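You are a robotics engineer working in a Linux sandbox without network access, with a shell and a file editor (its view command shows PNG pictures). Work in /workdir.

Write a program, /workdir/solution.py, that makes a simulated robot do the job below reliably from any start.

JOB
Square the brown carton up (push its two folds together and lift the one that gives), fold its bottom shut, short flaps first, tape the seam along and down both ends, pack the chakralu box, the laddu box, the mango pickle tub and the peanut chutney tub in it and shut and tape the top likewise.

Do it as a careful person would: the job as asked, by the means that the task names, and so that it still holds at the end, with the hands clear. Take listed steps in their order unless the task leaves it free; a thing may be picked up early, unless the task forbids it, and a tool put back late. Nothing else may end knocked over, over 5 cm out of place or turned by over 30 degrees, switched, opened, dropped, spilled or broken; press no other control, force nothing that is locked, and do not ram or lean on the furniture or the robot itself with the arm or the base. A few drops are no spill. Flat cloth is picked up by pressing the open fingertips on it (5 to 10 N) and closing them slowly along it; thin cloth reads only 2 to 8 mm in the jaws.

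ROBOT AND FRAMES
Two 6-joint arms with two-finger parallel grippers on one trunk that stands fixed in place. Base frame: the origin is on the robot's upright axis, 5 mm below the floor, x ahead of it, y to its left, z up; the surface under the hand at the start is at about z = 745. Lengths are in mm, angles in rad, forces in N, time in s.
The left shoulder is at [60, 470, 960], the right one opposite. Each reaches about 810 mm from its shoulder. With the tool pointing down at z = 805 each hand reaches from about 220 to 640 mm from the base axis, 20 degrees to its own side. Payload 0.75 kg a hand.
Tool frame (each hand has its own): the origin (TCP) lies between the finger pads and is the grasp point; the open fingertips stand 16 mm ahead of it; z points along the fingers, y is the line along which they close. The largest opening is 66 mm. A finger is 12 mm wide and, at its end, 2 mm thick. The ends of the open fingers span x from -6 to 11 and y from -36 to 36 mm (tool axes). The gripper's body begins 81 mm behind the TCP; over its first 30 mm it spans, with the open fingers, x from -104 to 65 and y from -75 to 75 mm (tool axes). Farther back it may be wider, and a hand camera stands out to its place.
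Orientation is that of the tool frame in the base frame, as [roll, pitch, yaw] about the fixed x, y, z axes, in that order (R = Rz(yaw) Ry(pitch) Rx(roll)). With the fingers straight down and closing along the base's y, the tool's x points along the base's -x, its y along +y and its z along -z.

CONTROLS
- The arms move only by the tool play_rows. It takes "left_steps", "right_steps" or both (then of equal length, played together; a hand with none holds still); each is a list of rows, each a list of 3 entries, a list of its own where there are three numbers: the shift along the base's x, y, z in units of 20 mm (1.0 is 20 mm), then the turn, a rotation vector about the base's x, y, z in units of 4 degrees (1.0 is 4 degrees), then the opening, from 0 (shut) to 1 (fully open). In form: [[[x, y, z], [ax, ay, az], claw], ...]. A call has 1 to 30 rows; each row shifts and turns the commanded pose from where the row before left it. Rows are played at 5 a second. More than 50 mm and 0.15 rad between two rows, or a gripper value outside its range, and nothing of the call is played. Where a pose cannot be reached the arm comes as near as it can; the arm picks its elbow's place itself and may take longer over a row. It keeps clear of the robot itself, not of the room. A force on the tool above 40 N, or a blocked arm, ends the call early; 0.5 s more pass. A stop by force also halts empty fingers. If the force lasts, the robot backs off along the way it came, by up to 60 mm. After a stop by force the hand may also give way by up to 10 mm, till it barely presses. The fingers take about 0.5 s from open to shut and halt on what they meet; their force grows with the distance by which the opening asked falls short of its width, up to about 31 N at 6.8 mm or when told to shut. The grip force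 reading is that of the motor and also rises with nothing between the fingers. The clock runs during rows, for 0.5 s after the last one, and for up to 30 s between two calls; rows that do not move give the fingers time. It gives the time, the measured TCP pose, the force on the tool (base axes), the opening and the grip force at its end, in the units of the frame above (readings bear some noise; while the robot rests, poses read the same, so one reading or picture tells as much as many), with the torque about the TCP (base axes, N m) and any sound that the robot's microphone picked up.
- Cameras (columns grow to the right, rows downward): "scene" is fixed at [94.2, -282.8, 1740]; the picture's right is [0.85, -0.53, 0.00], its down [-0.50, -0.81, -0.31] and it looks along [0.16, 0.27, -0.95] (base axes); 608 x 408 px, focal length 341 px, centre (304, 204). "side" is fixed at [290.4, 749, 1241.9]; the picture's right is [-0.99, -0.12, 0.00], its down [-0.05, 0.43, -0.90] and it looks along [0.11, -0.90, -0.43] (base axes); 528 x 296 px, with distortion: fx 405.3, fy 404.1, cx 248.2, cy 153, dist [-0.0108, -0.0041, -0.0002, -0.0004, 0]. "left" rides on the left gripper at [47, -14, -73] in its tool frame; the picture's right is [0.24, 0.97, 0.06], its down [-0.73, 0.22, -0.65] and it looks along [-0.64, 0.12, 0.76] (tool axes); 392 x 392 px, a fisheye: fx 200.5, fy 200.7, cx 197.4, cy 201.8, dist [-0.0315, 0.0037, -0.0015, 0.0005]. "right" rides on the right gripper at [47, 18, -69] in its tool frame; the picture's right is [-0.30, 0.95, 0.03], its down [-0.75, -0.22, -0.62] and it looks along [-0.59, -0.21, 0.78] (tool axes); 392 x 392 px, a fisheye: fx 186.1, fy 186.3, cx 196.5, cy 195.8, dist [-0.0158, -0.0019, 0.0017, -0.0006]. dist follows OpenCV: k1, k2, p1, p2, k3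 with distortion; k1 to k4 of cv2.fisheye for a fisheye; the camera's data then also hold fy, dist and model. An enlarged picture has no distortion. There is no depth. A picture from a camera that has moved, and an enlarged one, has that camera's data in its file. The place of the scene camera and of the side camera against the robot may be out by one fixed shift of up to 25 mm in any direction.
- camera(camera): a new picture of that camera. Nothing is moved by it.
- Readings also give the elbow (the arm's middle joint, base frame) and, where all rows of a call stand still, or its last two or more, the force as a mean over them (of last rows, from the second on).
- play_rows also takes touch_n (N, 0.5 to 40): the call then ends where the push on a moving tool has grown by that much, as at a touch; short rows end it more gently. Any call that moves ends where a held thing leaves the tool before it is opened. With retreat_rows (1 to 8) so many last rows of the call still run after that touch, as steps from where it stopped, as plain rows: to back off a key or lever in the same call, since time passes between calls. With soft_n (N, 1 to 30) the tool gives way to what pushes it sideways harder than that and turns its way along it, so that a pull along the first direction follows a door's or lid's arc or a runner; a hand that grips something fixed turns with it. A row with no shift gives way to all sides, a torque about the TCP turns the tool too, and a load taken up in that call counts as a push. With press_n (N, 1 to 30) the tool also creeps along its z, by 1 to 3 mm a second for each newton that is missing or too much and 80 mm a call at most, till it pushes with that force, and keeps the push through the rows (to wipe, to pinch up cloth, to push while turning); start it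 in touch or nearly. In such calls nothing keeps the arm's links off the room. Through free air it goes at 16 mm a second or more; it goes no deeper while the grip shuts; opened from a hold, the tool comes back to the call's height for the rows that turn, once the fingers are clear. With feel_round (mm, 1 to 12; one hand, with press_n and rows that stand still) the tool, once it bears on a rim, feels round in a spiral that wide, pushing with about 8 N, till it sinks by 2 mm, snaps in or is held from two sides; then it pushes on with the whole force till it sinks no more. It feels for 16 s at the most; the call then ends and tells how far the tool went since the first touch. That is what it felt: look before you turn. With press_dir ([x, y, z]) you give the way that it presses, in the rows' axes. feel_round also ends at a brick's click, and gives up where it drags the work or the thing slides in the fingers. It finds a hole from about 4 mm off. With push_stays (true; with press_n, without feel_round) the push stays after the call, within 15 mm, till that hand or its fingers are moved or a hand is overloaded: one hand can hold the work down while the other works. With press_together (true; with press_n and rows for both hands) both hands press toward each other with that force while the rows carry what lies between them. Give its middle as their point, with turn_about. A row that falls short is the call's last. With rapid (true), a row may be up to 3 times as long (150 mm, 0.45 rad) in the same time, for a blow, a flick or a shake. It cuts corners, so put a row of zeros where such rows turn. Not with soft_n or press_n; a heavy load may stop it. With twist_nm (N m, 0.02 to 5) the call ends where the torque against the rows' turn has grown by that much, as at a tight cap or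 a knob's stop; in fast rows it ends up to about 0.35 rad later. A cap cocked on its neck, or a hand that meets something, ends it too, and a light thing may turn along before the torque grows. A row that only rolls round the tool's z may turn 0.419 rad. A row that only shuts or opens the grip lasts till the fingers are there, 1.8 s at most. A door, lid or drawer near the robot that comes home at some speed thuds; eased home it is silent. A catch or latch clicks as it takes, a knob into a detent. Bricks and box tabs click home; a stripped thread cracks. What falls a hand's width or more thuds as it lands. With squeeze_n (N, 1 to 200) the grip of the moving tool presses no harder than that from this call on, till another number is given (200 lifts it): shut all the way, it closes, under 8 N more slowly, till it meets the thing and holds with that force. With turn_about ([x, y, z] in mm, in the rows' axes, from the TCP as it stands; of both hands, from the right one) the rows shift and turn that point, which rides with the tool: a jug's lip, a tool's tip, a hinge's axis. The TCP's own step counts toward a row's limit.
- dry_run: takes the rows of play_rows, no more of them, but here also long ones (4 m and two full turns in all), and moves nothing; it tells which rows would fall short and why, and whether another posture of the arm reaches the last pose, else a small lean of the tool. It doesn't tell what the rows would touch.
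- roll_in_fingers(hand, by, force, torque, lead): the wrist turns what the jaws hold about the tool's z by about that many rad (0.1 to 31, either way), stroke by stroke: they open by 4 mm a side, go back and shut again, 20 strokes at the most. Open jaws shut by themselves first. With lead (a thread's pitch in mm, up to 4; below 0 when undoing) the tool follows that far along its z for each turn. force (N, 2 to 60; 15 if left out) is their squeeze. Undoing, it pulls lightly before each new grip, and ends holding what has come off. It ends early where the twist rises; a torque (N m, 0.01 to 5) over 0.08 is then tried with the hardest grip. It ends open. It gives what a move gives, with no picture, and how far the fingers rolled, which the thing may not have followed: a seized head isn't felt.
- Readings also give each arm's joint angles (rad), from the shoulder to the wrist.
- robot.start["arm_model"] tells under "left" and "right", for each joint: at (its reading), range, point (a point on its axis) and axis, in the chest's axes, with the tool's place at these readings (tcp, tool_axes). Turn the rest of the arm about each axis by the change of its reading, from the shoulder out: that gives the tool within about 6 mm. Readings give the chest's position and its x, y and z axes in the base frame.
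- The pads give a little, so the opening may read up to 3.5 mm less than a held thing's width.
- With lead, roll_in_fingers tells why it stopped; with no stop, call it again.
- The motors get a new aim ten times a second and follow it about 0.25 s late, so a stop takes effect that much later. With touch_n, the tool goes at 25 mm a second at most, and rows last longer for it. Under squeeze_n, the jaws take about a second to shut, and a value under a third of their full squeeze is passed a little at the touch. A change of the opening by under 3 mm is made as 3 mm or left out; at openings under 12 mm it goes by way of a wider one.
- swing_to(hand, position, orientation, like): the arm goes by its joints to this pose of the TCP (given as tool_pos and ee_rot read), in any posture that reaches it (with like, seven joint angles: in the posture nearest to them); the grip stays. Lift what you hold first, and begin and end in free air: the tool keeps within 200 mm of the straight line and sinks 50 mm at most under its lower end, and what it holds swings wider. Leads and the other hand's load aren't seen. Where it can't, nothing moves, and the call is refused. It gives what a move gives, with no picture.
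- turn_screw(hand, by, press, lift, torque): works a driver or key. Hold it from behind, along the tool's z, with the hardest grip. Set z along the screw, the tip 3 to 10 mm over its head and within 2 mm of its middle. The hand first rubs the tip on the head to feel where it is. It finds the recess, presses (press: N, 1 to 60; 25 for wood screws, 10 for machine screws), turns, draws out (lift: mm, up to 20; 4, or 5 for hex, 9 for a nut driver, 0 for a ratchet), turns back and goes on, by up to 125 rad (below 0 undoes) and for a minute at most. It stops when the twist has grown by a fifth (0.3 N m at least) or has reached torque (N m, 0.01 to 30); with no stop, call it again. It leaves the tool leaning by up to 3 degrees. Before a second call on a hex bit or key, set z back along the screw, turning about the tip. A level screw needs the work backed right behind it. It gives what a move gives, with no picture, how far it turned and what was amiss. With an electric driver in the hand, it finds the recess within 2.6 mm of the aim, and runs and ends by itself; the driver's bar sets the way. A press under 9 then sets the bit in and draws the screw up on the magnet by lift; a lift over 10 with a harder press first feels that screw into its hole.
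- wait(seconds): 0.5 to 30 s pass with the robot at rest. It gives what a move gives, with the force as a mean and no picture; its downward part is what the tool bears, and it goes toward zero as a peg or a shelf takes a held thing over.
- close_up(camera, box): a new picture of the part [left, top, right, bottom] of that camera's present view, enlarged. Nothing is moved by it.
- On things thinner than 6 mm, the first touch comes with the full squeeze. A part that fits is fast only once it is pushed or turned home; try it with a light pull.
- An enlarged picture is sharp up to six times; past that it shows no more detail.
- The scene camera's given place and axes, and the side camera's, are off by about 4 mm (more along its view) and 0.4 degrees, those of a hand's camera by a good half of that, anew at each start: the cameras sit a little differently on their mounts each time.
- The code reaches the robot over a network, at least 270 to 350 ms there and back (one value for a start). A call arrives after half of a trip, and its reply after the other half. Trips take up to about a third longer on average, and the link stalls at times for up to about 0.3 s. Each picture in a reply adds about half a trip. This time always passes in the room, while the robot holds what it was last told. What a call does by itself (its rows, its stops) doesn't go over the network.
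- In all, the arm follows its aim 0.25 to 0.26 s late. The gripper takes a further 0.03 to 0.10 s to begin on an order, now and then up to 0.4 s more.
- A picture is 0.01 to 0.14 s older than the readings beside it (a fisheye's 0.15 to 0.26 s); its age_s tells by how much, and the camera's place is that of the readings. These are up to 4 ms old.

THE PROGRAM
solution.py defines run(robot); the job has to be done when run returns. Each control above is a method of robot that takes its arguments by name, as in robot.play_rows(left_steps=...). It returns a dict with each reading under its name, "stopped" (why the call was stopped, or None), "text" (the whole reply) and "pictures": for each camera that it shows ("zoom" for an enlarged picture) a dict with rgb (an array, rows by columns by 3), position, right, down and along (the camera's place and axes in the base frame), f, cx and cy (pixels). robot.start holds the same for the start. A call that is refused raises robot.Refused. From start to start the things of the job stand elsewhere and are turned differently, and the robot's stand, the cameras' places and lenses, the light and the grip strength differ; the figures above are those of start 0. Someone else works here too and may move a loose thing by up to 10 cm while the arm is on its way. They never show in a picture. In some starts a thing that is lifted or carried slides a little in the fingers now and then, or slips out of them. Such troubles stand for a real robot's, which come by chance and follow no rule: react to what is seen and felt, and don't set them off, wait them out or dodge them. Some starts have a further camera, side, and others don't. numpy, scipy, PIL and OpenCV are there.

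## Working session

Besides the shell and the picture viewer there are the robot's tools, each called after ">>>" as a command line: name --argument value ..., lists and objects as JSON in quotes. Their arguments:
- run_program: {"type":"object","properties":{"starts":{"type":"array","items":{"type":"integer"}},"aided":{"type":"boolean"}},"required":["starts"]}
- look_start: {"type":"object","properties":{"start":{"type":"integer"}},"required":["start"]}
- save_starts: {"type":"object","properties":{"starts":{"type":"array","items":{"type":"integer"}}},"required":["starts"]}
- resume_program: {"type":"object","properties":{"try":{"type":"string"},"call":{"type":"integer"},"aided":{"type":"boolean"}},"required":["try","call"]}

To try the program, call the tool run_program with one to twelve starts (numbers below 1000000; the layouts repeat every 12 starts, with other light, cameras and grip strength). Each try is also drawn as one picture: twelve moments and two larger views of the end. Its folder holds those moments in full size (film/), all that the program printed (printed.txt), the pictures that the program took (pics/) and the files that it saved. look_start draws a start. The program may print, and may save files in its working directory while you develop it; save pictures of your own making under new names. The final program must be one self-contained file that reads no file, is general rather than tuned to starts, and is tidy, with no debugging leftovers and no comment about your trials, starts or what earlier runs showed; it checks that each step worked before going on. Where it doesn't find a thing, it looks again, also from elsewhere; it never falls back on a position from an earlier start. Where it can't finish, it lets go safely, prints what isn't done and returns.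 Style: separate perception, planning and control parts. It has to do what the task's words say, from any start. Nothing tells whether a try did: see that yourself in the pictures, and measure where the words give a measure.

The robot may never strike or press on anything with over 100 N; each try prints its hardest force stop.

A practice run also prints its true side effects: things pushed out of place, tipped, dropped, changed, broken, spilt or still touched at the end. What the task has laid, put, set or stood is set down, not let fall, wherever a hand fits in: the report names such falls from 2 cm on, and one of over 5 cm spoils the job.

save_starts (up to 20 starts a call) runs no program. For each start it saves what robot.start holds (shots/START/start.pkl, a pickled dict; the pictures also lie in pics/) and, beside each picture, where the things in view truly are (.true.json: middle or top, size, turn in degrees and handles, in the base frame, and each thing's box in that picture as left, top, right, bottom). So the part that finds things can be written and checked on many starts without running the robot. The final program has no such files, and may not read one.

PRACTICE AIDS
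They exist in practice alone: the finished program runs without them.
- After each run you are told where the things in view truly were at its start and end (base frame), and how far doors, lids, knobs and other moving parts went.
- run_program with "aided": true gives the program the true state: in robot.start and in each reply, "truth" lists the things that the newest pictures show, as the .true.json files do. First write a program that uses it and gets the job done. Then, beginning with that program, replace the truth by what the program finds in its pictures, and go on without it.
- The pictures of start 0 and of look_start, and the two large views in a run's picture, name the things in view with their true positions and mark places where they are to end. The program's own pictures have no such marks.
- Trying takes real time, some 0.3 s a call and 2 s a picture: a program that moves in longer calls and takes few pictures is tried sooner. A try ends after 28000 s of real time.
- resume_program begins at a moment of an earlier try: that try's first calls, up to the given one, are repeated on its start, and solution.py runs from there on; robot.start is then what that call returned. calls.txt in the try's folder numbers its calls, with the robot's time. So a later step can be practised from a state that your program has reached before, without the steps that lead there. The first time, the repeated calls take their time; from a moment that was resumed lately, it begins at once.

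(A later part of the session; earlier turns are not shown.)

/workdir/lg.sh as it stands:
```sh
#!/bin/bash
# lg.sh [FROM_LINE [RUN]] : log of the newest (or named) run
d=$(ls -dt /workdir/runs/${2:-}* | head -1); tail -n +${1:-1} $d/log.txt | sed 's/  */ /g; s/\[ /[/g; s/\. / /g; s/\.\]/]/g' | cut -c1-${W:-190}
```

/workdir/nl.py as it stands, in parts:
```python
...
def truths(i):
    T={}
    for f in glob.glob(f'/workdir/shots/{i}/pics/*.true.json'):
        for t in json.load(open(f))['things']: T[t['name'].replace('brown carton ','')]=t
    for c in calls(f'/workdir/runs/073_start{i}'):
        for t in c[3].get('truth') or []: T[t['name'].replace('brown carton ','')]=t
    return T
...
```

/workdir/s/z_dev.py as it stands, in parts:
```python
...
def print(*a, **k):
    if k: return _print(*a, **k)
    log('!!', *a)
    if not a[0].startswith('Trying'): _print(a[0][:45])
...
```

```bash
cd /workdir && cat s/c_vision.py s/d_eyes.py
```

```text
# ==================================================================== perception

class View(Frame):
    """A picture, with its camera's place and lens, and with what is known to stand in its way."""
    HUES = {'brown': (30, 26, 0.2), 'warm': (14, 30, 0.44), 'red': (2, 20, 0.35), 'blue': (222, 30, 0.25),
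            'green': (135, 45, 0.25), 'yellow': (49, 14, 0.42)}

    def __init__(self, picture, grey=1.0):
        left, _, right = np.linalg.svd(np.column_stack([picture['right'], picture['down'], picture['along']]))
        super().__init__(picture['position'], left @ right)
        self.rgb = np.float32(picture['rgb'] / grey)
        self.size = vec(*self.rgb.shape[1::-1])
        self.focal, self.centre = vec(picture['f'], picture.get('fy', picture['f'])), vec(picture['cx'], picture['cy'])
        self.fisheye = np.r_[picture['dist'][::-1], 1.0] if picture.get('model') == 'fisheye' else None
        self.balls, self.screens, self.maps = np.zeros((0, 4)), [], {}

    def project(self, points):
        d = self.local(points)
        if self.fisheye is None:
            return d[..., :2] / np.maximum(d[..., 2:], 1e-3) * self.focal + self.centre
        angle = np.arctan2(np.hypot(d[..., :1], d[..., 1:2]), d[..., 2:])
        return unit(d[..., :2]) * angle * np.polyval(self.fisheye, angle ** 2) * self.focal + self.centre

    @staticmethod
    def sample(image, pixels):
        """The image's values at rows of pixels."""
        parts = np.array_split(np.float32(pixels - 0.5), 1 + len(pixels) // 30000)
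        return np.concatenate([cv2.remap(image, part, None, cv2.INTER_LINEAR, borderMode=cv2.BORDER_REPLICATE) for part in parts])

    def sees(self, points):
        """Which of the points lie in the picture with nothing before them."""
        pixels, rays = self.project(points), points - self.origin
        seen = ((pixels > 4) & (pixels < self.size - 4)).all(-1) & (unit(rays) @ self.axes[:, 2] > 0.55)
        centres = self.balls[:, :3] - self.origin
        along = np.clip(unit(rays) @ centres.T, 0, np.linalg.norm(rays, axis=-1, keepdims=True))
        off = (centres ** 2).sum(1) - along * (2 * unit(rays) @ centres.T - along)
        seen &= (off > (self.balls[:, 3] + 4) ** 2)[:, np.linalg.norm(centres, axis=1) > self.balls[:, 3] + 10].all(-1)
        for screen in self.screens:
            seen &= screen.hit(self.origin, rays) > 1
        return seen

    def grey(self, points):
        """The colour of the table: that of the bluer part of what is seen at these points."""
        colours = self.sample(self.rgb, self.project(points[None, self.sees(points)]))[0] + 1
        warmth = colours[:, 0] / colours[:, 2]
        return np.median(colours[warmth <= np.percentile(warmth, 40)], axis=0)

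    def likeness(self, colour):
        """How surely each pixel has the colour, from 0 to 1."""
        if colour not in self.maps:
            hue, saturation, value = cv2.split(cv2.cvtColor(cv2.GaussianBlur(self.rgb, (0, 0), 0.8), cv2.COLOR_RGB2HSV))
            saturation = saturation * value / (value + 0.05)
            if colour == 'white':
                like = np.clip((value - 1.1) / 0.4, 0, 1) * np.clip((0.3 - saturation) / 0.1, 0, 1)
            else:
                middle, span, least = self.HUES[colour]
                like = np.clip((span - np.abs(wrap(hue - middle))) / 8 + 0.5, 0, 1) * np.clip((saturation - least) / 0.16 + 0.5, 0, 1)
            self.maps[colour] = cv2.morphologyEx(np.float32(like), cv2.MORPH_CLOSE, np.ones((5, 5)))
        return self.maps[colour]

    def outline(self, shape, marks):
        """Those of the marks that stand against the background, their places and the way out of the shape at each."""
        number, axis = marks[:, :2].astype(int).T
        points = shape.at(marks)
        out = unit(np.cross(points - self.origin, shape.axes[number, :, axis]))
        out *= np.sign(((points - shape.centres[number]) * out).sum(1))[:, None]
        for gap in (0.1, 3, 8):
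            free = np.isinf(shape.hit(self.origin, points + out * gap - self.origin))
            marks, points, out = marks[free], points[free], out[free]
        return marks, points, out

    def edges(self, thing, marks, radius):
        """Seeks the thing's outline within so many pixels of where it should be."""
        shape = thing.shape()
        marks, points, out = self.outline(shape, marks)
        seen = self.sees(points)
        marks, points, out = marks[seen], points[seen], out[seen]
        pixels = self.project(points)
        if not seen.any():
            return Edges(marks, pixels, pixels, 0)
        along = unit(self.project(points + shape.axes[marks[:, 0].astype(int), :, marks[:, 1].astype(int)]) - pixels)
        across = along[:, ::-1] * (-1, 1)
        across *= np.sign(((self.project(points + out) - pixels) * across).sum(1))[:, None]

        def profile(image, steps):
            line = pixels[:, None] + across[:, None] * steps[:, None]
            return sum(self.sample(image, line + k * along[:, None]) for k in (-1, 0, 1)) / 3

        steps = np.arange(-radius - 3.0, radius + 3.1)
        like = profile(self.likeness(thing.colour), steps)
        fall = sum(like[:, 3 - k:len(steps) - 3 - k] - like[:, 3 + k:len(steps) - 3 + k] for k in (1, 2, 3)) / 3
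        pixels = pixels + across * steps[3 + fall.argmax(1), None]
        for _ in range(2):
            colours = profile(self.rgb, np.linspace(-3, 3, 13))
            tint = colours - colours.mean(-1, keepdims=True)
            tint -= tint[:, -2:].mean(1, keepdims=True)
            inside = tint[:, :2].mean(1, keepdims=True)
            share = np.clip((tint * inside).sum(-1) / ((inside ** 2).sum(-1) + 1e-6), 0, 1)
            pixels = pixels + across * np.clip((share.mean(1, keepdims=True) - 0.5) * 6.5, -1, 1)
        found = fall.max(1) > 0.35
        return Edges(marks[found], pixels[found], across[found], len(found))

    def misfit(self, shape, edges):
        """How many pixels the shape's outline lies outside each edge that was found for it."""
        return ((self.project(shape.at(edges.marks)) - edges.pixels) * edges.across).sum(1)


Edges = collections.namedtuple('Edges', 'marks pixels across sought')


def search(view, guesses, reach):
    """Slides each of the guesses so far about the table, and gives the one with the most contrast along its outline."""
    like, grain = view.likeness(guesses[0].colour), guesses[0].grain
    count = int(reach / grain)
    grid = np.mgrid[-count:count + 1, -count:count + 1, :1].reshape(3, -1).T * grain
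    grid = grid[np.linalg.norm(grid, axis=1) <= reach]
    for screen in view.screens:
        grid = grid[(screen.distance(guesses[0].origin + grid) > 10) | ~grid.any(1)]
    best = -1.0, None
    for guess in guesses:
        shape = guess.shape()
        _, points, out = view.outline(shape, shape.marks(2.5 * grain))
        inside, outside = points - 0.9 * grain * out, points + 0.9 * grain * out
        shifts = grid
        for stride, keep in ((1 + len(points) // 14, 400), (1, 1)):
            within, without = (view.sample(like, view.project(shifts[:, None] + ring[::stride])) for ring in (inside, outside))
            contrast = (within * (1.2 - without)).mean(1)
            shifts = shifts[np.argsort(-contrast)[:keep]]
        if contrast.max() > best[0]:
            best = contrast.max(), guess.moved(shifts[0])
    return best[1]


def fit(build, spread, radii=(8, 4, 3)):
    """Finds the numbers for which build gives a thing and views of it that agree; spread is how large each may well be.
    Gives the numbers and, for each view, how many marks of the outline were found in their place and how many were sought."""
    spread, x = np.asarray(spread, float), np.zeros(len(spread))
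    thing, views = build(x)
    marks = thing.shape().marks(thing.grain)
    for radius in radii:
        edges = [view.edges(thing, marks, radius) for view in views]

        def misfits(values):
            trial, seen_from = build(values * spread)
            shape = trial.shape()
            return [view.misfit(shape, found) for view, found in zip(seen_from, edges)]

        def residuals(values):
            misfit = np.concatenate(misfits(values)) * 5 / radius
            return np.r_[np.sign(misfit) * np.sqrt(np.log1p(misfit ** 2)), values]

        x = least_squares(residuals, x, method='lm', ftol=1e-4, max_nfev=12 * (len(x) + 1)).x
        thing, views = build(x * spread)
    return x * spread, np.array([((np.abs(misfit) < 2).sum(), found.sought) for misfit, found in zip(misfits(x), edges)])


class Calibration:
    """How an arm and its camera truly stand against what is read: offsets of the joints, of the base and of the camera."""
    SPREAD = (0.4, 0.5, 0.5, 1.5, 1.5, 3.5) + (3, 3, 3, 0.25, 0.25) + (3, 3, 3, 0.25, 0.25, 0.25)

    def __init__(self, side, mount, values=(0,) * len(SPREAD)):
        self.mount, self.lens = mount, nudged(mount, values[11:])
        self.arm = Arm(side, values[:6], values[6:9], values[9:11])

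    def camera(self, joints):
        return self.arm.tool(joints).outer(self.lens)


def nudged(frame, values):
    """The frame, shifted by the first three of the values and turned by the others."""
    return frame.but(origin=frame.origin + values[:3], axes=from_rotvec(np.radians(values[3:])) @ frame.axes)


def seen_from(view, camera):
    """A hand's view, with the camera and the fingers before it put elsewhere."""
    balls = np.column_stack([camera.point(view.local(view.balls[:, :3])), view.balls[:, 3]])
    return view.but(origin=camera.origin, axes=camera.axes, balls=balls)


def calibrate(carton, scene, shots):
    """From views of the flat carton: its place, the scene camera's offsets and each arm's calibration.
    The shots are a list of (joint readings, view) for each calibration that is to be made."""
    spreads = [[15, 15, 15, 3], [15] * 3 + [0.4] * 3] + [Calibration.SPREAD] * len(shots)

    def unpack(x):
        place, offsets, *values = np.split(x, np.cumsum([len(spread) for spread in spreads[:-1]]))
        return carton.moved(place[:3], place[3]), offsets, [Calibration(old.arm.side, old.mount, own) for old, own in zip(shots, values)]

    def build(x):
        thing, offsets, arms = unpack(x)
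        return thing, [nudged(scene, offsets)] + [seen_from(view, arm.camera(joints))
                                                  for arm, own in zip(arms, shots.values()) for joints, view in own]

    x, counts = fit(build, np.concatenate(spreads), radii=(35, 22, 12, 6, 3))
    return unpack(x), counts
class Eyes:
    """Takes pictures, and keeps the room's things where these show them."""
    SURE = 0.55
    TILES = [vec(x, y, TABLE) for x in (330, 640) for y in (-400, 0, 400)]

    def __init__(self, robot, room):
        self.robot, self.room, self.offsets = robot, room, np.zeros(6)
        views = {camera: View(picture) for camera, picture in robot.start['pictures'].items() if camera != 'side'}
        table = np.array([(x, y, TABLE) for x in range(320, 640, 15) for y in range(-500, 450, 15)])
        self.scene, self.greys = views['scene'], {camera: view.grey(table) for camera, view in views.items()}

    def arms(self, laden=True):
        return np.vstack([hand.arm.balls(hand.joints, hand.width, hand.held.balls() + (0, 0, 0, 14) if laden and hand.held else ())[0]
                          for hand in self.room.hands])

    def overhead(self, points, margin):
        """An enlarged view of the scene camera that takes in the points and so many mm round them."""
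        scene = nudged(self.scene, self.offsets)
        pixels, margins = scene.project(points), margin * scene.focal / scene.local(points)[:, 2:]
        low = np.clip((pixels - margins).min(0), 0, scene.size - 40)
        box = np.r_[low, np.clip((pixels + margins).max(0), low + 40, scene.size)].round().astype(int).tolist()
        view = View(self.robot.close_up(camera='scene', box=box)['pictures']['zoom'], self.greys['scene'])
        return nudged(view, self.offsets).but(balls=self.arms())

    def around(self, things, margin=20):
        return self.overhead(np.vstack([thing.rim() for thing in things]), margin)

    def from_hand(self, hand):
        view, camera = View(self.robot.camera(camera=hand.name)['pictures'][hand.name], self.greys[hand.name]), hand.calibration.camera(hand.joints)
        return view.but(origin=camera.origin, axes=camera.axes, balls=self.arms())

    def screened(self, view, name):
        return view.but(screens=list(self.room.solids(name, 'table').values()))

    def locate(self, name, tries, reach, span):
        """Seeks a thing so far from, and so much turned against, the guess of each (view, guess). Tells whether it was found."""
        best, surest = None, self.SURE
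        for view, guess in tries:
            view = self.screened(view, name)
            guess = search(view, guess.turnings(span), reach)
            values, ((found, sought),) = fit(lambda values: (guess.varied(values), [view]), guess.spread)
            if found / (sought + 10) > surest:
                best, surest = guess.varied(values), found / (sought + 10)
        if best:
            self.room.things[name] = best
        return best is not None

    def find(self, name, *guesses):
        """Looks for a thing where it is guessed to be, then farther round."""
        for reach, span in ((40, 12), (150, 180)):
            view = self.around(guesses, reach + 15)
            if self.locate(name, [(view, guess) for guess in guesses], reach, span):
                return True
        return False

    def scan(self, name, guesses, tiles):
        """Looks for a thing in each (middle, view) of the tiles."""
        tries = [(view, guess.moved((middle - guess.origin) * (1, 1, 0))) for middle, view in tiles for guess in guesses]
        return self.locate(name, tries, 260, 180)

    def tiles(self):
        return [(middle, self.overhead(middle[None], 300)) for middle in self.TILES]

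    def moved_things(self):
        """The names of the things that no longer seem to be where they were."""
        view, names = self.around([thing for thing in self.room.things.values() if not isinstance(thing, Leaflet)]), []
        for name, thing in self.room.things.items():
            edges = self.screened(view, name).edges(thing, thing.shape().marks(thing.grain), 2)
            if len(edges.marks) < 0.6 * (edges.sought - 12):
                names.append(name)
        return names

    def flap_angles(self, *flaps):
        """For each of these flaps of the carton, the angle at which its free edges show best."""
        carton, angles = self.room.things['carton'], range(-12, 101, 2)
        view = self.around([carton], 40)
        light = np.log(cv2.GaussianBlur(view.rgb.sum(-1), (0, 0), 0.7) + 0.15)
        rough = np.clip(cv2.morphologyEx(light, cv2.MORPH_GRADIENT, np.ones((3, 3))) / 0.3, 0, 1)

        def shows(flap, angle):
            marks = [(flap, 0, u, 1, 0) for u in np.linspace(-1, 1, 31)] + [(flap, 1, u, r, 0) for u in (-1, 1) for r in np.linspace(-0.4, 0.9, 6)]
            shape = carton.folded(flap, angle).shape()
            points = shape.at(np.array(marks))
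            seen = view.sees(points) & (shape.hit(view.origin, points - view.origin) > 0.991)
            return view.sample(rough, view.project(points)[None])[0, seen].sum() / (seen.sum() + 6)

        return [max(angles, key=lambda angle: shows(flap, angle)) for flap in flaps]

    def taped(self, view, places):
        """Whether the view shows tape at all these places of the carton's middle line: it is less blue than the card beside it."""
        points = self.room.things['carton'].point(np.array(places) + np.multiply.outer((-10, 10, -45, 45), Y)[:, None])
        colours = view.sample(cv2.blur(view.rgb, (5, 5)), view.project(points)) + 1e-3
        blueness = colours[..., 2] / colours[..., 0]
        seen = view.sees(points.reshape(-1, 3)).reshape(4, -1)
        if seen[:2].any(0).mean() < 0.6 or not seen[2:].any():
            raise Failed('the tape could not be seen')
        return bool((blueness[:2][seen[:2]] < 0.75 * np.median(blueness[2:][seen[2:]])).all())

    def held_gun(self, hand):
        """The gun as it now sits in the fingers, told in the tool's frame."""
        tool, gun = hand.tool, hand.held
        view = self.around([tool.outer(gun)], 40).but(balls=self.arms(laden=False))
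        for pivot in (0, 12, -12, 24, -24, 36, -36, 48, -48):
            def seated(values):
                return nudged(BASE, values + (0, 0, 0, 0, pivot, 0)).outer(gun)

            values, ((found, sought),) = fit(lambda values: (tool.outer(seated(values)), [view]), (1.5, 1, 1.5, 0.2, 8, 0.5), (24, 12, 6, 3))
            if found > 0.33 * sought:
                return seated(values)
        raise Failed('the tape gun was not seen in the fingers')
```

```bash
cd /workdir && cat s/z_dev.py fk.py t8.py t10.py t12.py sub.py
```

```text
import pickle as _pk, io as _io, time as _time, traceback as _tb, base64 as _b64, types as _ty
np.set_printoptions(precision=1, suppress=True, linewidth=200)
_LOG = open('log.txt', 'w'); STATE = None; STOP = None; D = {}
def log(*a):
    print('#%d' % D['spy'].n, *a, file=_LOG); _LOG.flush()
PANELS = [f'{s} bottom flap' for s in ('front', 'right', 'back', 'left')] + ['brown carton', 'right wall', 'back wall', 'left wall'] + [f'{s} top flap' for s in ('front', 'right', 'back', 'left')]
class Spy:
    def __init__(self, robot):
        self._r = robot; self.start = robot.start; self.Refused = robot.Refused; self.n = 0; self.T = {}; self.last = robot.start
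        self.f = open('calls.pkl', 'wb'); self.dump('start', {}, robot.start)
    def dump(self, name, kw, r):
        d = {k: v for k, v in r.items() if k != 'pictures'}
        d['pictures'] = {c: {a: b for a, b in p.items() if a != 'rgb'} for c, p in r.get('pictures', {}).items()}
        _pk.dump((self.n, name, kw, d), self.f); self.f.flush()
        if r.get('truth'): self.T = {t['name'].replace('brown carton ', ''): t for t in r['truth']}
        if 't' in r: self.last = r
    def __getattr__(self, name):
        fn = getattr(self._r, name)
        def call(**kw):
            self.n += 1
            try: r = fn(**kw)
            except self.Refused as e: log('REFUSED', name, e); raise
            self.dump(name, kw, r)
            extra = [l for l in r['text'].split('\n') if not l.startswith(('left_', 'right_', 'chest', 't:', 'taken', 'stops so far')) and 'joints allow' not in l and 'of its own' not in l]
            if extra: log(name, ' | '.join(extra))
            return r
        return call
def true_thing(name, like):
    T = D['spy'].T
    if name == 'carton':
        S = ('front', 'right', 'back', 'left'); sk = [T[k]['now'] for k in ('left wall', 'right wall') if k in T] + [180 - T[k]['now'] for k in ('back wall',) if k in T]
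        k = [i for i, n in enumerate(PANELS) if n in T]
        if not sk or len(k) < 4: return None
        c = Carton((0, 0, 0), np.eye(3), sk[0]); c.flaps = np.array([[T.get(f'{s} {e} flap', {}).get('now', -1) for s in S] for e in ('bottom', 'top')], float)
        P = c.shape().centres[k]; Q = np.array([T[PANELS[i]]['centre'] for i in k], float)
        F = Rotation.align_vectors(Q - Q.mean(0), P - P.mean(0))[0].as_matrix(); c = c.but(origin=Q.mean(0) - F @ P.mean(0), axes=F)
        t = c if F[:, 2] @ like.axes[:, 2] > -0.3 else c.flipped()
    else:
        t = T.get(name.replace('tape gun', 'red tape gun'))
        if t is None: return None
        t = Frame(t['centre'], rot(UP, t['yaw'])).but(tilt=t.get('tilt', 0))
    return t.moved(*D.get('conv', (0, 0)))
def tell(name, c):
    t = true_thing(name, c); out = [name.split()[0], c.origin, '%.1f' % c.yaw]
    if name == 'carton': out += ['roll', c.roll, 'skew %.0f' % c.skew]
    if t is not None:
        out += ['| err', c.origin - t.origin, '%.1f' % wrap(c.yaw - t.yaw, c.period or 1e-9)]
        out += ['roll', t.roll, 'tip %.0f' % math.degrees(math.asin(t.axes[2, 0])), 'skew %.0f' % t.skew, t.flaps.round().astype(int).tolist()] if name == 'carton' else ['tilt', t.tilt]
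    return out
def hook(cls, name):
    def deco(fn):
        old = getattr(cls, name); new = lambda *a, **k: fn(old, *a, **k); new.__name__ = name; setattr(cls, name, new)
    return deco
_fit = fit
def fit(*a, **k):
    r = _fit(*a, **k); D.setdefault('fits', []).append(r[1].sum(0).tolist()); D['x'] = r[0]; return r
@hook(Eyes, 'locate')
def _(old, e, name, tries, reach, span):
    D['fits'] = []; ok = old(e, name, tries, reach, span); best = max(D['fits'], key=lambda f: f[0] / (f[1] + 10), default=None)
    log('  see', *(tell(name, e.room.things[name]) if ok else [name, 'NOT FOUND']), best, 'r%d' % reach); return ok
for _n in ('flap_angles', 'moved_things', 'taped'):
    @hook(Eyes, _n)
    def _(old, e, *a):
        r = old(e, *a)
        if r != []: log('  ', old.__name__, r)
        return r
def true_gun(guess):
    g = D['spy'].T['red tape gun']; gc = np.array(g['centre']); h = np.array(g['handles'][0])
    def res(x):
        A = from_rotvec(x) @ guess
        cands = [math.degrees(math.atan2(A[1, k], A[0, k])) for k in (0, 1)]
        yaw = min(((c - g['yaw'] + 90) % 180 - 90 for c in cands), key=abs) if abs(A[2, 0]) > 0.7 else (cands[0] - g['yaw'] + 90) % 180 - 90
        return np.r_[gc + A @ vec(-93.7, -17.7, 0) - h, 0.02 * yaw, np.degrees(np.arccos(A[2, 2])) - g.get('tilt', 0), 3 * x]
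    return Gun(gc, from_rotvec(least_squares(res, np.zeros(3)).x) @ guess).moved(*D.get('conv', (0, 0)))
@hook(Eyes, 'held_gun')
def _(old, e, hand):
    D['fits'] = []
    try: r = old(e, hand)
    finally: log('  held gun', D['x'], D['fits'])
    g = hand.tool.outer(r)
    if 'red tape gun' in D['spy'].T: log('    roller err', (g.point(Gun.ROLLER) - true_gun(g.axes).point(Gun.ROLLER)) @ e.room.things['carton'].axes)
    return r
@hook(Way, 'hemmed')
def _(old, w, g):
    old(w, g); w.why = getattr(w, 'why', {}) | {k.split()[0]: round(float(x)) for k, x in g.items() if x < 8}
@hook(Worker, 'approach')
def _(old, job, plan):
    ways = old(job, plan); log(' at', list(ways[0].phases)[1:4], *['%s %s %.2f' % (w.hand.name[0], w.why or '', w.ease) for w in ways]); return ways
@hook(Rig, 'perform')
def _(old, rig, ways, phase, *a):
    try: old(rig, ways, phase, *a)
    finally:
        out = []
        for w in ways:
            h = w.hand
            if phase not in w.phases: continue
            out += [h.name[0], (h.tool.origin - w.poses(phase)[-1].origin) @ w.frame.axes, 'F%.0f w%.0f' % (np.linalg.norm(D['spy'].last[h.name + '_ft_force']), h.width)]
            if isinstance(h.held, Gun) and 'cut' in w.phases and 'red tape gun' in D['spy'].T: out += ['roller', w.frame.local(true_gun(h.tool.outer(h.held).axes).point(Gun.ROLLER))]
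        c = rig.room.things.get('carton'); t = c and true_thing('carton', c)
        if t is not None and 'reach' not in ways[0].phases: out += ['| c', t.origin.round(), '%.0f' % t.yaw, t.roll, 'tip %.0f' % math.degrees(math.asin(t.axes[2, 0])), 'sk %.0f' % t.skew, t.flaps[0].round().astype(int).tolist()]
        log('    ', phase, *out)
class _P(_pk.Pickler):
    def persistent_id(self, o):
        if isinstance(o, Spy): return 'robot'
        if isinstance(o, (type, _ty.FunctionType)) and globals().get(o.__name__) is o: return o.__name__
class _U(_pk.Unpickler):
    def persistent_load(self, k): return D['spy'] if k == 'robot' else globals()[k]
class Enough(Exception): pass
_print = print
def print(*a, **k):
    if k: return _print(*a, **k)
    log('!!', *a)
    if not a[0].startswith('Trying'): _print(a[0][:45])
@hook(Job, 'attempt')
def _(old, job, title, *a):
    n = D['spy'].n; log('==', title, 't', D['spy'].last.get('t'), 'wall %.0f cpu %.0f' % (_time.time() - D['t0'], _time.process_time()))
    with open('state_%d.pkl' % n, 'wb') as f: _P(f).dump((job, n, D.get('conv')))
    if STOP and STOP in title: raise Enough()
    ok = old(job, title, *a)
    if 'calibrate' in title and ok:
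        log('  ', D['fits'][-1], D['x'][4:], 'table %.1f' % job.room.table); t = true_thing('carton', job.carton)
        if t is not None: D['conv'] = job.carton.origin - t.origin, job.carton.yaw - t.yaw; log('  conv', *D['conv'])
    return ok
@hook(Job, 'recover')
def _(old, job):
    if STOP == 'fail': raise Enough()
    old(job)
def run(robot):
    D['spy'] = spy = Spy(robot); D['t0'] = _time.time()
    if STATE:
        job, spy.n, conv = _U(_io.BytesIO(_b64.b64decode(STATE))).load()
        if conv is not None: D['conv'] = conv
    else: job = Job(spy)
    try: job.do()
    except Enough: pass
    except Exception: log(_tb.format_exc()); raise
    log('== end t', spy.last.get('t'), 'wall %.0f' % (_time.time() - D['t0']))
# kinematic stand-in for the whole job: python3 fk.py [-v] LAYOUT...
from nl import *
V='-v' in sys.argv
_hem=Way.hemmed; SEEN=[]
def hem(w,g):
    _hem(w,g); w.why=getattr(w,'why',{})|{k.split()[0]:round(float(x)) for k,x in g.items() if x<8}; SEEN.append(w); del SEEN[:-300]
Way.hemmed=hem
_ch=Room.choose
def ch(room,*a,**k):
    SEEN.clear()
    try: return _ch(room,*a,**k)
    except Failed as e: raise Failed(str(e)+str([(w.why,round(w.ease,2)) for w in sorted(SEEN,key=lambda w:-w.gap)[:1]]))
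Room.choose=ch
class Fake:
    class Refused(Exception): pass
    def __init__(s,i):
        s.start=pickle.load(open(f'/workdir/shots/{i}/start.pkl','rb')); s.r={k:v for k,v in s.start.items() if k!='pictures'}|dict(stopped=None,text=''); s.n=0; s.t=0
    def bind(s,job): s.job=job; s.h={h.name:h for h in job.rig.hands}; s.told={n:h.told for n,h in s.h.items()}; s.w={}
    def put(s,h,near=None):
        H=s.h[h]; old=np.delete(s.r[h+'_joint angles'],2); q=H.nominal.posture(s.told[h],old if near is None else near)
        if q is None or H.arm.margin(q)<0: print('   OUT OF REACH',h,s.told[h].origin); return
        s.r[h+'_joint angles']=np.insert(q,2,0)
    def done(s,t):
        for h,H in s.h.items():
            if np.abs(np.delete(s.r[h+'_joint angles'],2)-H.aim).max()>0.2: print('   POSTURE',h)
            T=H.nominal.tool(H.aim); s.r.update({h+'_tool_pos':T.origin,h+'_ee_rot':Rotation.from_matrix(T.axes).as_euler('xyz'),h+'_joint angles':np.insert(H.aim,2,0)})
        s.n+=1; s.t+=t+0.35; return dict(s.r,heard='rip '*5)
    def play_rows(s,**kw):
        for h in s.h:
            for d,w,g in kw.get(h+'_steps',[]):
                n=len(kw[h+'_steps']); assert n<=30 and np.linalg.norm(d)<=2.5 and np.linalg.norm(w)*4<=8.59
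                s.told[h]=Frame(s.told[h].origin+np.array(d)*20,from_rotvec(np.radians(w)*4)@s.told[h].axes); s.put(h)
                if g>0: s.w[h]=0
                elif 'squeeze_n' in kw: s.w[h]=21 if kw['squeeze_n']>100 else 53
                s.r[h+'_gripper_width']=max(66*g,s.w.get(h,0))
        return s.done(n/5+0.5)
    def swing_to(s,hand,position,orientation,like):
        s.told[hand]=Frame(position,Rotation.from_euler('xyz',orientation).as_matrix()); s.put(hand,np.delete(like,2)); return s.done(2)
    def wait(s,seconds): return s.done(seconds)
def world(i):
    T=truths(i); c=flat_truth(T); table=c.solid().lowest(); W={'carton':c}
    ex=json.load(open('/workdir/extra.json')).get(str(i),{}); T=ex|T
    for n,g in {'tape gun':Gun(BASE.origin,BASE.axes),**GOODS}.items():
        t=T[n.replace('tape','red tape')]; W[n]=g.moved(t['centre'],t['yaw']).rested(table)
    t=T['carton leaflet']; l=Leaflet(t['centre'],rot(UP,t['yaw'])); W['leaflet']=l.moved(-l.axes[:,1]*81).rested(table)
    return W,table
def setup(i):
    r=Fake(i); job=Job(r); r.bind(job); W,table=world(i); E=job.eyes
    def find(name,*g):
        if name=='carton' and job.todo[0][0].startswith('find'): g=[W[name]]
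        job.things[name]=g[0]; return True
    def locate(name,tries,reach,span): job.things[name]=W[name] if reach>200 else tries[0][1]; return True
    E.find=find; E.locate=locate; E.overhead=E.around=E.from_hand=lambda *a:None; E.moved_things=lambda:[]; E.flap_angles=lambda *f:[80]*len(f); E.taped=lambda *a:True; E.held_gun=lambda h:h.held
    import nl; nl.calibrate=lambda c,s,shots:((c,np.zeros(6),list(shots)),np.ones((1,2)))
    job.TRIES=1
    return r,job
def short(n): return n.split()[0]
if __name__=='__main__':
  for i in [int(a) for a in sys.argv[1:] if a.isdigit()]:
    r,job=setup(i); t0=time.time(); print('== layout',i); ap=job.approach; sa=job.shift; bad=[]
    def approach(plan):
        t=time.time(); ways=ap(plan); m=min(w.merit for w in ways)
        if V or m<9 or time.time()-t>15: print('  ',job.todo[0][0],list(ways[0].phases)[1:3],*['%s %s ease %.2f'%(w.hand.name[0],w.why or '',w.ease) for w in ways],job.carton.origin[:2].round(),round(job.carton.yaw),job.carton.roll,'%.0fs'%(time.time()-t))
        return ways
    def shift(n,g):
        a=job.things[n]; sa(n,g); print('   shifted',n,a.origin[:2].round(),job.things[n].origin[:2].round(),round(job.things[n].yaw-a.yaw),'for',job.todo[0][0])
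    job.approach=approach; job.shift=shift
    while job.todo and job.attempt(*job.todo[0]): job.todo.pop(0)
    print('FAILED' if job.todo else '','   calls',r.n,'robot time %.0f'%r.t,'cpu %.0f'%(time.time()-t0))
from fk import *
M={}
for i in map(int,sys.argv[1:]):
    r,job=setup(i); oc=Hand.command
    def cmd(h,q):
        oc(h,q); t=h.arm.own_torques(q)[1]+(h.arm.torques(q,h.goal.point(h.held.point(h.held.MASS)),-UP*h.held.WEIGHT)[1] if h.held else 0)
        k=(job.todo[0][0][:22],PH[0],h.name[0]); M[k]=max(M.get(k,(0,)),(round(float(t),1),i))
    Hand.command=cmd; PH=['']; op=job.rig.perform
    def pf(w,p,*a): PH[0]=list(w[0].phases)[-2]+'/'+p; op(w,p,*a); PH[0]=''
    job.rig.perform=pf
    while job.todo and job.attempt(*job.todo[0]): job.todo.pop(0)
    Hand.command=oc
B={}
for k,v in M.items(): kk=(k[0],k[1].split('/')[0],k[2]); B[kk]=max(B.get(kk,(0,)),v)
print('; '.join('%s|%s|%s %s'%(*k,v) for k,v in B.items() if v[0]>9.3 and k[1] or v[0]>9.3 and 'find' in k[0]))
from fk import *
def ev(job,st,top):
    room=job.room; c=st.outer(Carton((0,0,0),np.eye(3),90))
    if top: c.flaps=np.array([[0]*4,[90.]*4])
    c=c.rested(room.table); L,Rr=job.left,job.right; res={}
    def t(k,f):
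        try: w=f(); res[k]=(w.gap,w.ease,w.hand.arm.reserve(w.path,w.hand.held).min())
        except Failed: res[k]=(-9,-9,9)
    job.things['carton']=c
    for h in (L,Rr):
        t('slide'+h.name[0],lambda:room.choose(h,BASE,clasping,[moving_carton(c,st,0,0)],[-h.side],(0,180),(0.8,1.2) if h is Rr and top else (0.24,),(0.2,0.0)))
        t('short'+h.name[0],lambda:room.choose(h,c,folding_a_short_flap,[-h.side],(1,-1),(0,.15,-.15,.3,-.3)))
    job.things['carton']=c=c.folded([LEFT,RIGHT],80)
    t('far',lambda:room.choose(L,c,folding_the_far_flap,(1,-1),(0,-.15,-.3))); t('wedge',lambda:room.choose(Rr,c,wedging_the_short_flaps))
    job.things['carton']=c=c.folded([FAR],52)
    t('near',lambda:room.choose(Rr,c,folding_the_near_flap,(1,-1))); t('brace',lambda:room.choose(L,c,bracing_the_far_wall,(1,-1),(-.45,-.35)))
    job.things['carton']=c=c.folded([NEAR],52); Rr.held=GUN_GRASP.inner(Gun(BASE.origin,BASE.axes)); Rr.width=20
    t('tape',lambda:room.choose(Rr,c,taping,[Rr.held])); Rr.held=None; t('hold',lambda:room.choose(L,c,holding_the_flaps_down,(1,-1)))
    return res
if __name__=='__main__':
  r,job=setup(8); W,table=world(8); job.room.table=table; job.things['leaflet']=world(3)[0]['leaflet']
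  for x,y,yaw in eval(sys.argv[1]):
    a,b=ev(job,station(x,y,yaw),0),ev(job,station(x,y,yaw),1)
    print(x,y,yaw,'res %.2f %.2f'%(a['tape'][2],b['tape'][2]),*['%s%s(%.0f %.2f %.1f)'%(p,k,*v) for p,d in (('b',a),('t',b)) for k,v in d.items() if v[0]<7 or v[1]<0.12 or (v[2]<0.3 and k!='tape')])
from st import *
run='runs/085_start7'; job=state(run,369)[0]; C=calls(run); h=job.right; room=job.room
gun=job.things['tape gun']; w=room.choose(h,gun,lifting_the_gun,(1,-1),(0,30,-30),(0,-60,60,-120),(0,-60,60),touching=['tape gun'],takes=gun)
h.held=w.poses('reach')[0].inner(job.things.pop('tape gun')); h.read(C[379][3]); h.aim=w.path[-1]
t=room.choose(h,job.carton,taping,[h.held]); print(np.degrees([h.joints,h.aim,t.path[0]]).round(),room.gauge(h)(np.array([h.aim,t.path[0]])).round(),list(room.solids()))
for k in range(3):
    t0=time.time()
    try: print(len(room.route(h,t.path[0])),time.time()-t0)
    except Failed as e: print(e,time.time()-t0)
def sub(f,*pairs):
    f='/workdir/s/'+f if '/' not in f else f; s=open(f).read()
    for a,b in pairs:
        assert s.count(a)==1,(f,s.count(a),a); s=s.replace(a,b)
    open(f,'w').write(s)
```

```bash
cd /workdir && cp -r s old/s_085 && python3 - <<'P'
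from nl import *
print([ (i,[truths(i)[k].get('now') for k in truths(i) if 'wall' in k]) for i in (0,1,2,3,4,5,6,7,8,9,10,11,14,27,100)])
P
cat s/a_geo.py | sed -n 1,110p; ./lg.sh 0 085_start8 | grep -n -A22 "== square" | cut -c1-200 | head -40
```

```text
"""Squares up a carton, shuts and tapes its bottom, packs four goods in it, and shuts and tapes its top.

The parts, in order: geometry, models, perception, planning, control, and the job that ties them together.
Lengths are in mm and forces in N. Angles are in degrees, but for those of the joints.
"""
import collections
import copy
import itertools
import math

import cv2
import numpy as np
from scipy.optimize import least_squares
from scipy.spatial.transform import Rotation


class Failed(Exception):
    """A step could not be done as planned."""


# ====================================================================== geometry

X, Y, UP = np.eye(3)


def vec(*values):
    return np.array(values, float)


def unit(v):
    v = np.asarray(v, float)
    return v / np.maximum(np.linalg.norm(v, axis=-1, keepdims=True), 1e-12)


def sin(angle):
    return math.sin(math.radians(angle))


def cos(angle):
    return math.cos(math.radians(angle))


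def wrap(angle, period=360):
    return (angle + period / 2) % period - period / 2


def from_rotvec(w):
    return cv2.Rodrigues(np.asarray(w, float))[0]


def rotvec(axes):
    return Rotation.from_matrix(axes).as_rotvec()


def rot(axis, angle):
    return from_rotvec(unit(axis) * math.radians(angle))


def tool_axes(pointing, closing):
    z = unit(pointing)
    y = unit(np.asarray(closing, float) - z * np.dot(z, closing))
    return np.column_stack([np.cross(y, z), y, z])


class Frame:
    """A place with three axes."""

    def __init__(self, origin, axes):
        self.origin, self.axes = np.asarray(origin, float), np.asarray(axes, float)

    @property
    def yaw(self):
        return math.degrees(math.atan2(self.axes[1, 0], self.axes[0, 0]))

    def point(self, local):
        return self.origin + np.asarray(local, float) @ self.axes.T

    def local(self, point):
        return (point - self.origin) @ self.axes

    def but(self, **changes):
        """A copy that differs in these attributes."""
        other = copy.copy(self)
        other.__dict__.update(changes)
        return other

    def moved(self, shift, turn=0.0):
        return self.but(origin=self.origin + shift, axes=rot(UP, turn) @ self.axes)

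    def near(self, other, distance, turn):
        return math.dist(self.origin[:2], other.origin[:2]) <= distance and abs(wrap(self.yaw - other.yaw)) <= turn

    def towards(self, other, strides):
        """The frames after each of so many strides on the straight way to the other one, with that one's attributes."""
        shift, turn = (other.origin - self.origin) / strides, rotvec(other.axes @ self.axes.T) / strides
        return [other.but(origin=self.origin + shift * k, axes=from_rotvec(turn * k) @ self.axes) for k in range(1, strides + 1)]

    def strides(self, other, distance, turn):
        """How many strides of at most this distance and turn lead to the other frame."""
        angle = math.degrees(math.acos(np.clip((np.sum(self.axes * other.axes) - 1) / 2, -1, 1)))
        return max(1, math.ceil(max(math.dist(self.origin, other.origin) / distance, angle / turn) - 0.01))

    def outer(self, frame):
        """A frame that is given in this one, told from outside."""
        return frame.but(origin=self.point(frame.origin), axes=self.axes @ frame.axes)

    def inner(self, frame):
        """An outside frame, told in this one."""
        return frame.but(origin=self.local(frame.origin), axes=self.axes.T @ frame.axes)

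19:#125 == square the carton up t 240.6 wall 218 cpu 20
20-#127 at ['over', 'reach', 'lift'] l 0.35
21-#129 see chakralu [409.9 299.7 752.4] -7.6 | err [-1.1 4.7 2.4] 0.4 tilt 0 [72, 72] r20
22-#130 over l [0.4 0.1 -0.3] F6 w66
23-#131 reach l [0.4 0.4 -0.6] F4 w66
24-#134 lift l [0.2 -1 -0.1] F9 w53
25-#135 carry l [0.5 0.5 0.1] F5 w53
26-#138 leave l [0.1 0.3 -1.3] F8 w66
27-#140 see chakralu [369.8 379.5 752.2] -7.2 | err [1.8 5.5 2.2] 0.8 tilt 0 [48, 48] r40
28-#142 at ['over', 'reach', 'lift'] r {'carton': 5} 0.35
29-#144 see peanut [448.6 -253.4 751 ] -56.0 | err [1.6 4.6 1 ] -0.0 tilt 0 [64, 64] r20
30-#145 over r [0.7 1.1 -0.1] F7 w66
31-#146 reach r [-0.1 1.3 0.5] F6 w66
32-#149 lift r [1.2 0.7 1.1] F9 w51
33-#150 carry r [0.5 2.4 1.9] F5 w51
34-#153 leave r [1.2 -0.7 0.1] F7 w66
35-#155 see peanut [495.2 -324 751.5] -56.2 | err [1.2 10 1.5] -0.0 tilt 0 [69, 71] r40
36-#158 at ['feel', 'hover', 'level'] l 0.35 r 0.35
37-#159 feel l [-1.8 -1 -0.7] F27 w0 r [2.3 -5.3 -5.5] F14 w0 | c [403 -35 737] -87 90 tip -0 sk 2 [0, 0, 0, 0]
38-#160 hover l [0 0.5 -0.2] F10 w0 r [0.3 0.5 -0.7] F9 w0 | c [403 -35 737] -87 90 tip -0 sk 2 [0, 0, 0, 0]
39-#161 level l [-0.6 0.4 -0.4] F10 w0 r [0.2 -0.1 -0.8] F10 w0 | c [403 -35 737] -87 90 tip -0 sk 2 [0, 0, 0, 0]
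40-#164 squeeze l [2.8 3.9 4.1] F26 w0 r [-0.4 2.3 0.9] F25 w0 | c [406 -35 741] -88 90 tip -1 sk 5 [0, 0, 0, 0]
41-#165 lift l [2 2.9 3.1] F15 w0 r [-3.9 1.5 7.3] F8 w0 | c [404 -26 782] -88 90 tip -1 sk 39 [0, 0, 0, 0]Traceback (most recent call last):
  File "<stdin>", line 2, in <module>
  File "/workdir/nl.py", line 20, in truths
    for c in calls(f'/workdir/runs/073_start{i}'):
             ~~~~~^^^^^^^^^^^^^^^^^^^^^^^^^^^^^^^
  File "/workdir/nl.py", line 11, in calls
    with open(run+'/calls.pkl','rb') as f:
         ~~~~^^^^^^^^^^^^^^^^^^^^^^^
FileNotFoundError: [Errno 2] No such file or directory: '/workdir/runs/073_start14/calls.pkl'
```

```bash
cd /workdir && python3 - <<'P'
from nl import *
print([ (i,[truths(i)[k].get('now') for k in truths(i) if 'left wall' in k]) for i in range(12)])
P
./lg.sh 0 085_start8 | sed -n 42,56p | cut -c1-200; for s in 2 4 5 7 10 23; do echo $s; ./lg.sh 0 085_start$s | grep -E "feel|squeeze|#[0-9]+ lift l.* r|raise|hold r|bend|leave r.*sk 1|leave r.* 90 tip" | head -9 | cut -c1-170; done
```

```text
[(0, [2.0]), (1, [2.0]), (2, [2.0]), (3, [2.0]), (4, [2.0]), (5, [2.0]), (6, [2.0]), (7, [2.0]), (8, [2.0]), (9, [2.0]), (10, [2.0]), (11, [2.0])]
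#166 raise l [-2.6 0.8 -1.6] F12 w0 r [2.9 0.9 0.5] F13 w0 | c [403 -26 809] -88 90 tip -0 sk 83 [0, 0, 0, 0]
#167 hold r [-6.6 0.7 19.1] F29 w0 | c [402 -21 810] -87 90 tip -0 sk 87 [0, 0, 0, 0]
#168 give way l [0.9 -0.9 -1.4] F13 w0 | c [403 -21 810] -87 90 tip -0 sk 87 [0, 0, 0, 0]
#170 bend r [-0.6 5 18.5] F25 w0 | c [405 43 788] -88 90 tip -0 sk 135 [0, 0, 0, 0]
#173 leave r [1.3 -0.6 -1.1] F8 w0 | c [402 -30 822] -88 90 tip 11 sk 106 [0, 0, 0, 0]
#174 play_rows heard: thud
#175 see carton NOT FOUND [9, 206] r40
#176 see carton NOT FOUND [47, 205] r150
#182 see carton [335.9 -608.1 810.3] -141.9 roll 90 skew 101 | err [48.1 -58.2 -118.6] 3.6 roll 125 tip 17 skew 110 [[12, -2, 0, 1], [1, 0, 0, -1]] [62, 88] r260
#183 see carton NOT FOUND [59, 101] r40
#184 see carton [338.4 -609.7 809.8] -142.7 roll 90 skew 103 | err [51.1 -58 -118.9] 3.6 roll 126 tip 17 skew 110 [[13, -2, 0, 1], [1, 0, 0, -1]] [64, 92] r150
#184 == fold the bottom's short flaps t 392.0 wall 417 cpu 51
#184 !! Trying to fold the bottom's short flaps: the right hand has no room or reach for clasping.
#189 moved_things ['mango pickle tub']
#190 see mango pickle tub NOT FOUND [0, 64] r40
2
#159 at ['feel', 'hover', 'level'] l {'laddu': 6} 0.35 r 0.35
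#160 feel l [-1.3 -2.8 0.7] F21 w0 r [-0.7 -2.1 2.6] F24 w0 | c [460 -23 748] -79 90 tip -0 sk 2 [0, 0, 0, 0]
#165 squeeze l [3.6 4.7 4.1] F29 w0 r [1 3.3 4.6] F24 w0 | c [463 -24 754] -79 90 tip -1 sk 7 [0, 0, 0, 0]
#166 lift l [3.9 3 4.1] F18 w0 r [-2.3 1.4 5.8] F9 w0 | c [460 -17 793] -79 90 tip -1 sk 38 [0, 0, 0, 0]
#167 raise l [-1.3 1.7 -0.7] F15 w0 r [4.2 -0.7 0.2] F14 w0 | c [458 -18 820] -79 90 tip -0 sk 82 [0, 0, 0, 0]
#168 hold r [-4.7 0.8 18.7] F24 w0 | c [458 -13 820] -79 90 tip 0 sk 86 [0, 0, 0, 0]
#171 bend r [3 7.8 16.9] F21 w0 | c [450 49 798] -79 90 tip 0 sk 135 [0, 0, 0, 0]
#174 leave r [2.2 -1.3 -1 ] F7 w0 | c [461 -6 820] -79 90 tip -0 sk 89 [0, 0, 0, 0]
4
#148 at ['feel', 'hover', 'level'] l 0.24 r {'tape': 7} 0.35
#149 feel l [-2 -2.4 1.5] F32 w0 r [0.6 -0.3 5.7] F28 w0 | c [411 -18 745] -73 90 tip -0 sk 2 [0, -1, 0, 0]
#154 squeeze l [26.8 0.5 22.1] F7 w0 r [-31 -4.4 7.8] F7 w0 | c [415 -30 745] -73 90 tip -0 sk 2 [0, -1, 0, 0]
#155 lift l [10.8 1.4 9.5] F10 w0 r [-12.7 -1.9 3.9] F7 w0 | c [415 -30 745] -73 90 tip -0 sk 2 [0, -1, 0, 0]
#156 raise l [3.8 2.3 6.6] F16 w0 r [0.3 0.2 -0.1] F13 w0 | c [428 -64 744] -72 90 tip 0 sk 2 [0, -1, 0, 0]
#157 hold r [-0.9 1 1.4] F6 w0 | c [428 -64 744] -72 90 tip 0 sk 2 [0, -1, 0, 0]
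#160 bend r [1.5 1.4 1.1] F16 w0 | c [424 -57 745] -72 90 tip -0 sk 2 [0, -1, 0, 0]
#163 leave r [0.6 1.2 -0.6] F6 w0 | c [424 -57 745] -72 90 tip -0 sk 2 [0, -1, 0, 0]
#189 at ['feel', 'hover', 'level'] l 0.21 r 0.35
5
#153 at ['feel', 'hover', 'level'] l 0.35 r {'peanut': 7} 0.24
#154 feel l [-2.4 -4 0.5] F26 w0 r [-0 -1.2 3.2] F24 w0 | c [479 9 744] -81 90 tip -0 sk 2 [0, 0, 0, 0]
#159 squeeze l [25.3 -2 17.4] F6 w0 r [-34.7 -5.4 14.9] F5 w0 | c [481 -5 744] -80 90 tip -0 sk 2 [0, 0, 0, 0]
#160 lift l [11.7 0.2 7.7] F12 w0 r [-14.7 -4.8 5.5] F7 w0 | c [481 -5 744] -80 90 tip -0 sk 2 [0, 0, 0, 0]
#161 raise l [1.2 4.4 6.8] F15 w0 r [1.5 -0.2 0.3] F14 w0 | c [492 -43 744] -79 90 tip -0 sk 2 [0, 0, 0, 0]
#162 hold r [0.7 -0.8 -1.3] F5 w0 | c [492 -43 744] -79 90 tip -0 sk 2 [0, 0, 0, 0]
#165 bend r [0.8 -0.7 -0.2] F18 w0 | c [490 -40 744] -79 90 tip -0 sk 2 [0, 0, 0, 0]
#168 leave r [1.6 0.6 3.7] F6 w0 | c [490 -40 744] -79 90 tip -0 sk 2 [0, 0, 0, 0]
#180 at ['feel', 'hover', 'level'] l 0.35 r {'peanut': 6} 0.35
7
#152 at ['feel', 'hover', 'level'] l 0.35 r 0.35
#153 feel l [-3.9 -3.3 0.2] F25 w0 r [0.9 -2.1 2.8] F31 w0 | c [347 6 745] -84 90 tip -0 sk 2 [0, -1, 0, 0]
#158 squeeze l [22.7 2.1 16.3] F6 w0 r [-20.5 -2.6 11.5] F8 w0 | c [349 -9 745] -84 90 tip -0 sk 2 [0, -1, 0, 0]
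#159 lift l [9.8 1.8 6.7] F7 w0 r [-8.4 -1.7 5.1] F8 w0 | c [349 -9 745] -84 90 tip -0 sk 2 [0, -1, 0, 0]
#160 raise l [4.5 3.9 6.5] F15 w0 r [1.7 -1.1 0 ] F11 w0 | c [358 -50 745] -84 90 tip -0 sk 2 [0, -1, 0, 0]
#161 hold r [-0.5 0.1 0.8] F5 w0 | c [358 -50 745] -84 90 tip -0 sk 2 [0, -1, 0, 0]
#164 bend r [0.6 -1.3 0 ] F15 w0 | c [356 -44 745] -83 90 tip -0 sk 2 [0, -1, 0, 0]
#167 leave r [1.5 -1 -0.9] F8 w0 | c [356 -44 745] -83 90 tip -0 sk 2 [0, -1, 0, 0]
#177 at ['feel', 'hover', 'level'] l 0.33 r 0.35
10
23
#159 at ['feel', 'hover', 'level'] l {'laddu': 6} 0.35 r 0.35
#160 feel l [-1.3 -2.8 0.7] F21 w0 r [-0.7 -2.1 2.6] F24 w0 | c [460 -23 748] -79 90 tip -0 sk 2 [0, 0, 0, 0]
#165 squeeze l [3.6 4.7 4.1] F29 w0 r [1 3.3 4.6] F24 w0 | c [463 -24 754] -79 90 tip -1 sk 7 [0, 0, 0, 0]
#166 lift l [3.9 3 4.1] F18 w0 r [-2.3 1.4 5.8] F9 w0 | c [460 -17 793] -79 90 tip -1 sk 38 [0, 0, 0, 0]
#167 raise l [-1.3 1.7 -0.7] F15 w0 r [4.2 -0.7 0.2] F14 w0 | c [458 -18 820] -79 90 tip -0 sk 82 [0, 0, 0, 0]
#168 hold r [-4.7 0.8 18.7] F24 w0 | c [458 -13 820] -79 90 tip 0 sk 86 [0, 0, 0, 0]
#171 bend r [3 7.8 16.9] F21 w0 | c [450 49 798] -79 90 tip 0 sk 135 [0, 0, 0, 0]
#174 leave r [2.2 -1.3 -1 ] F7 w0 | c [461 -6 820] -79 90 tip -0 sk 89 [0, 0, 0, 0]
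```

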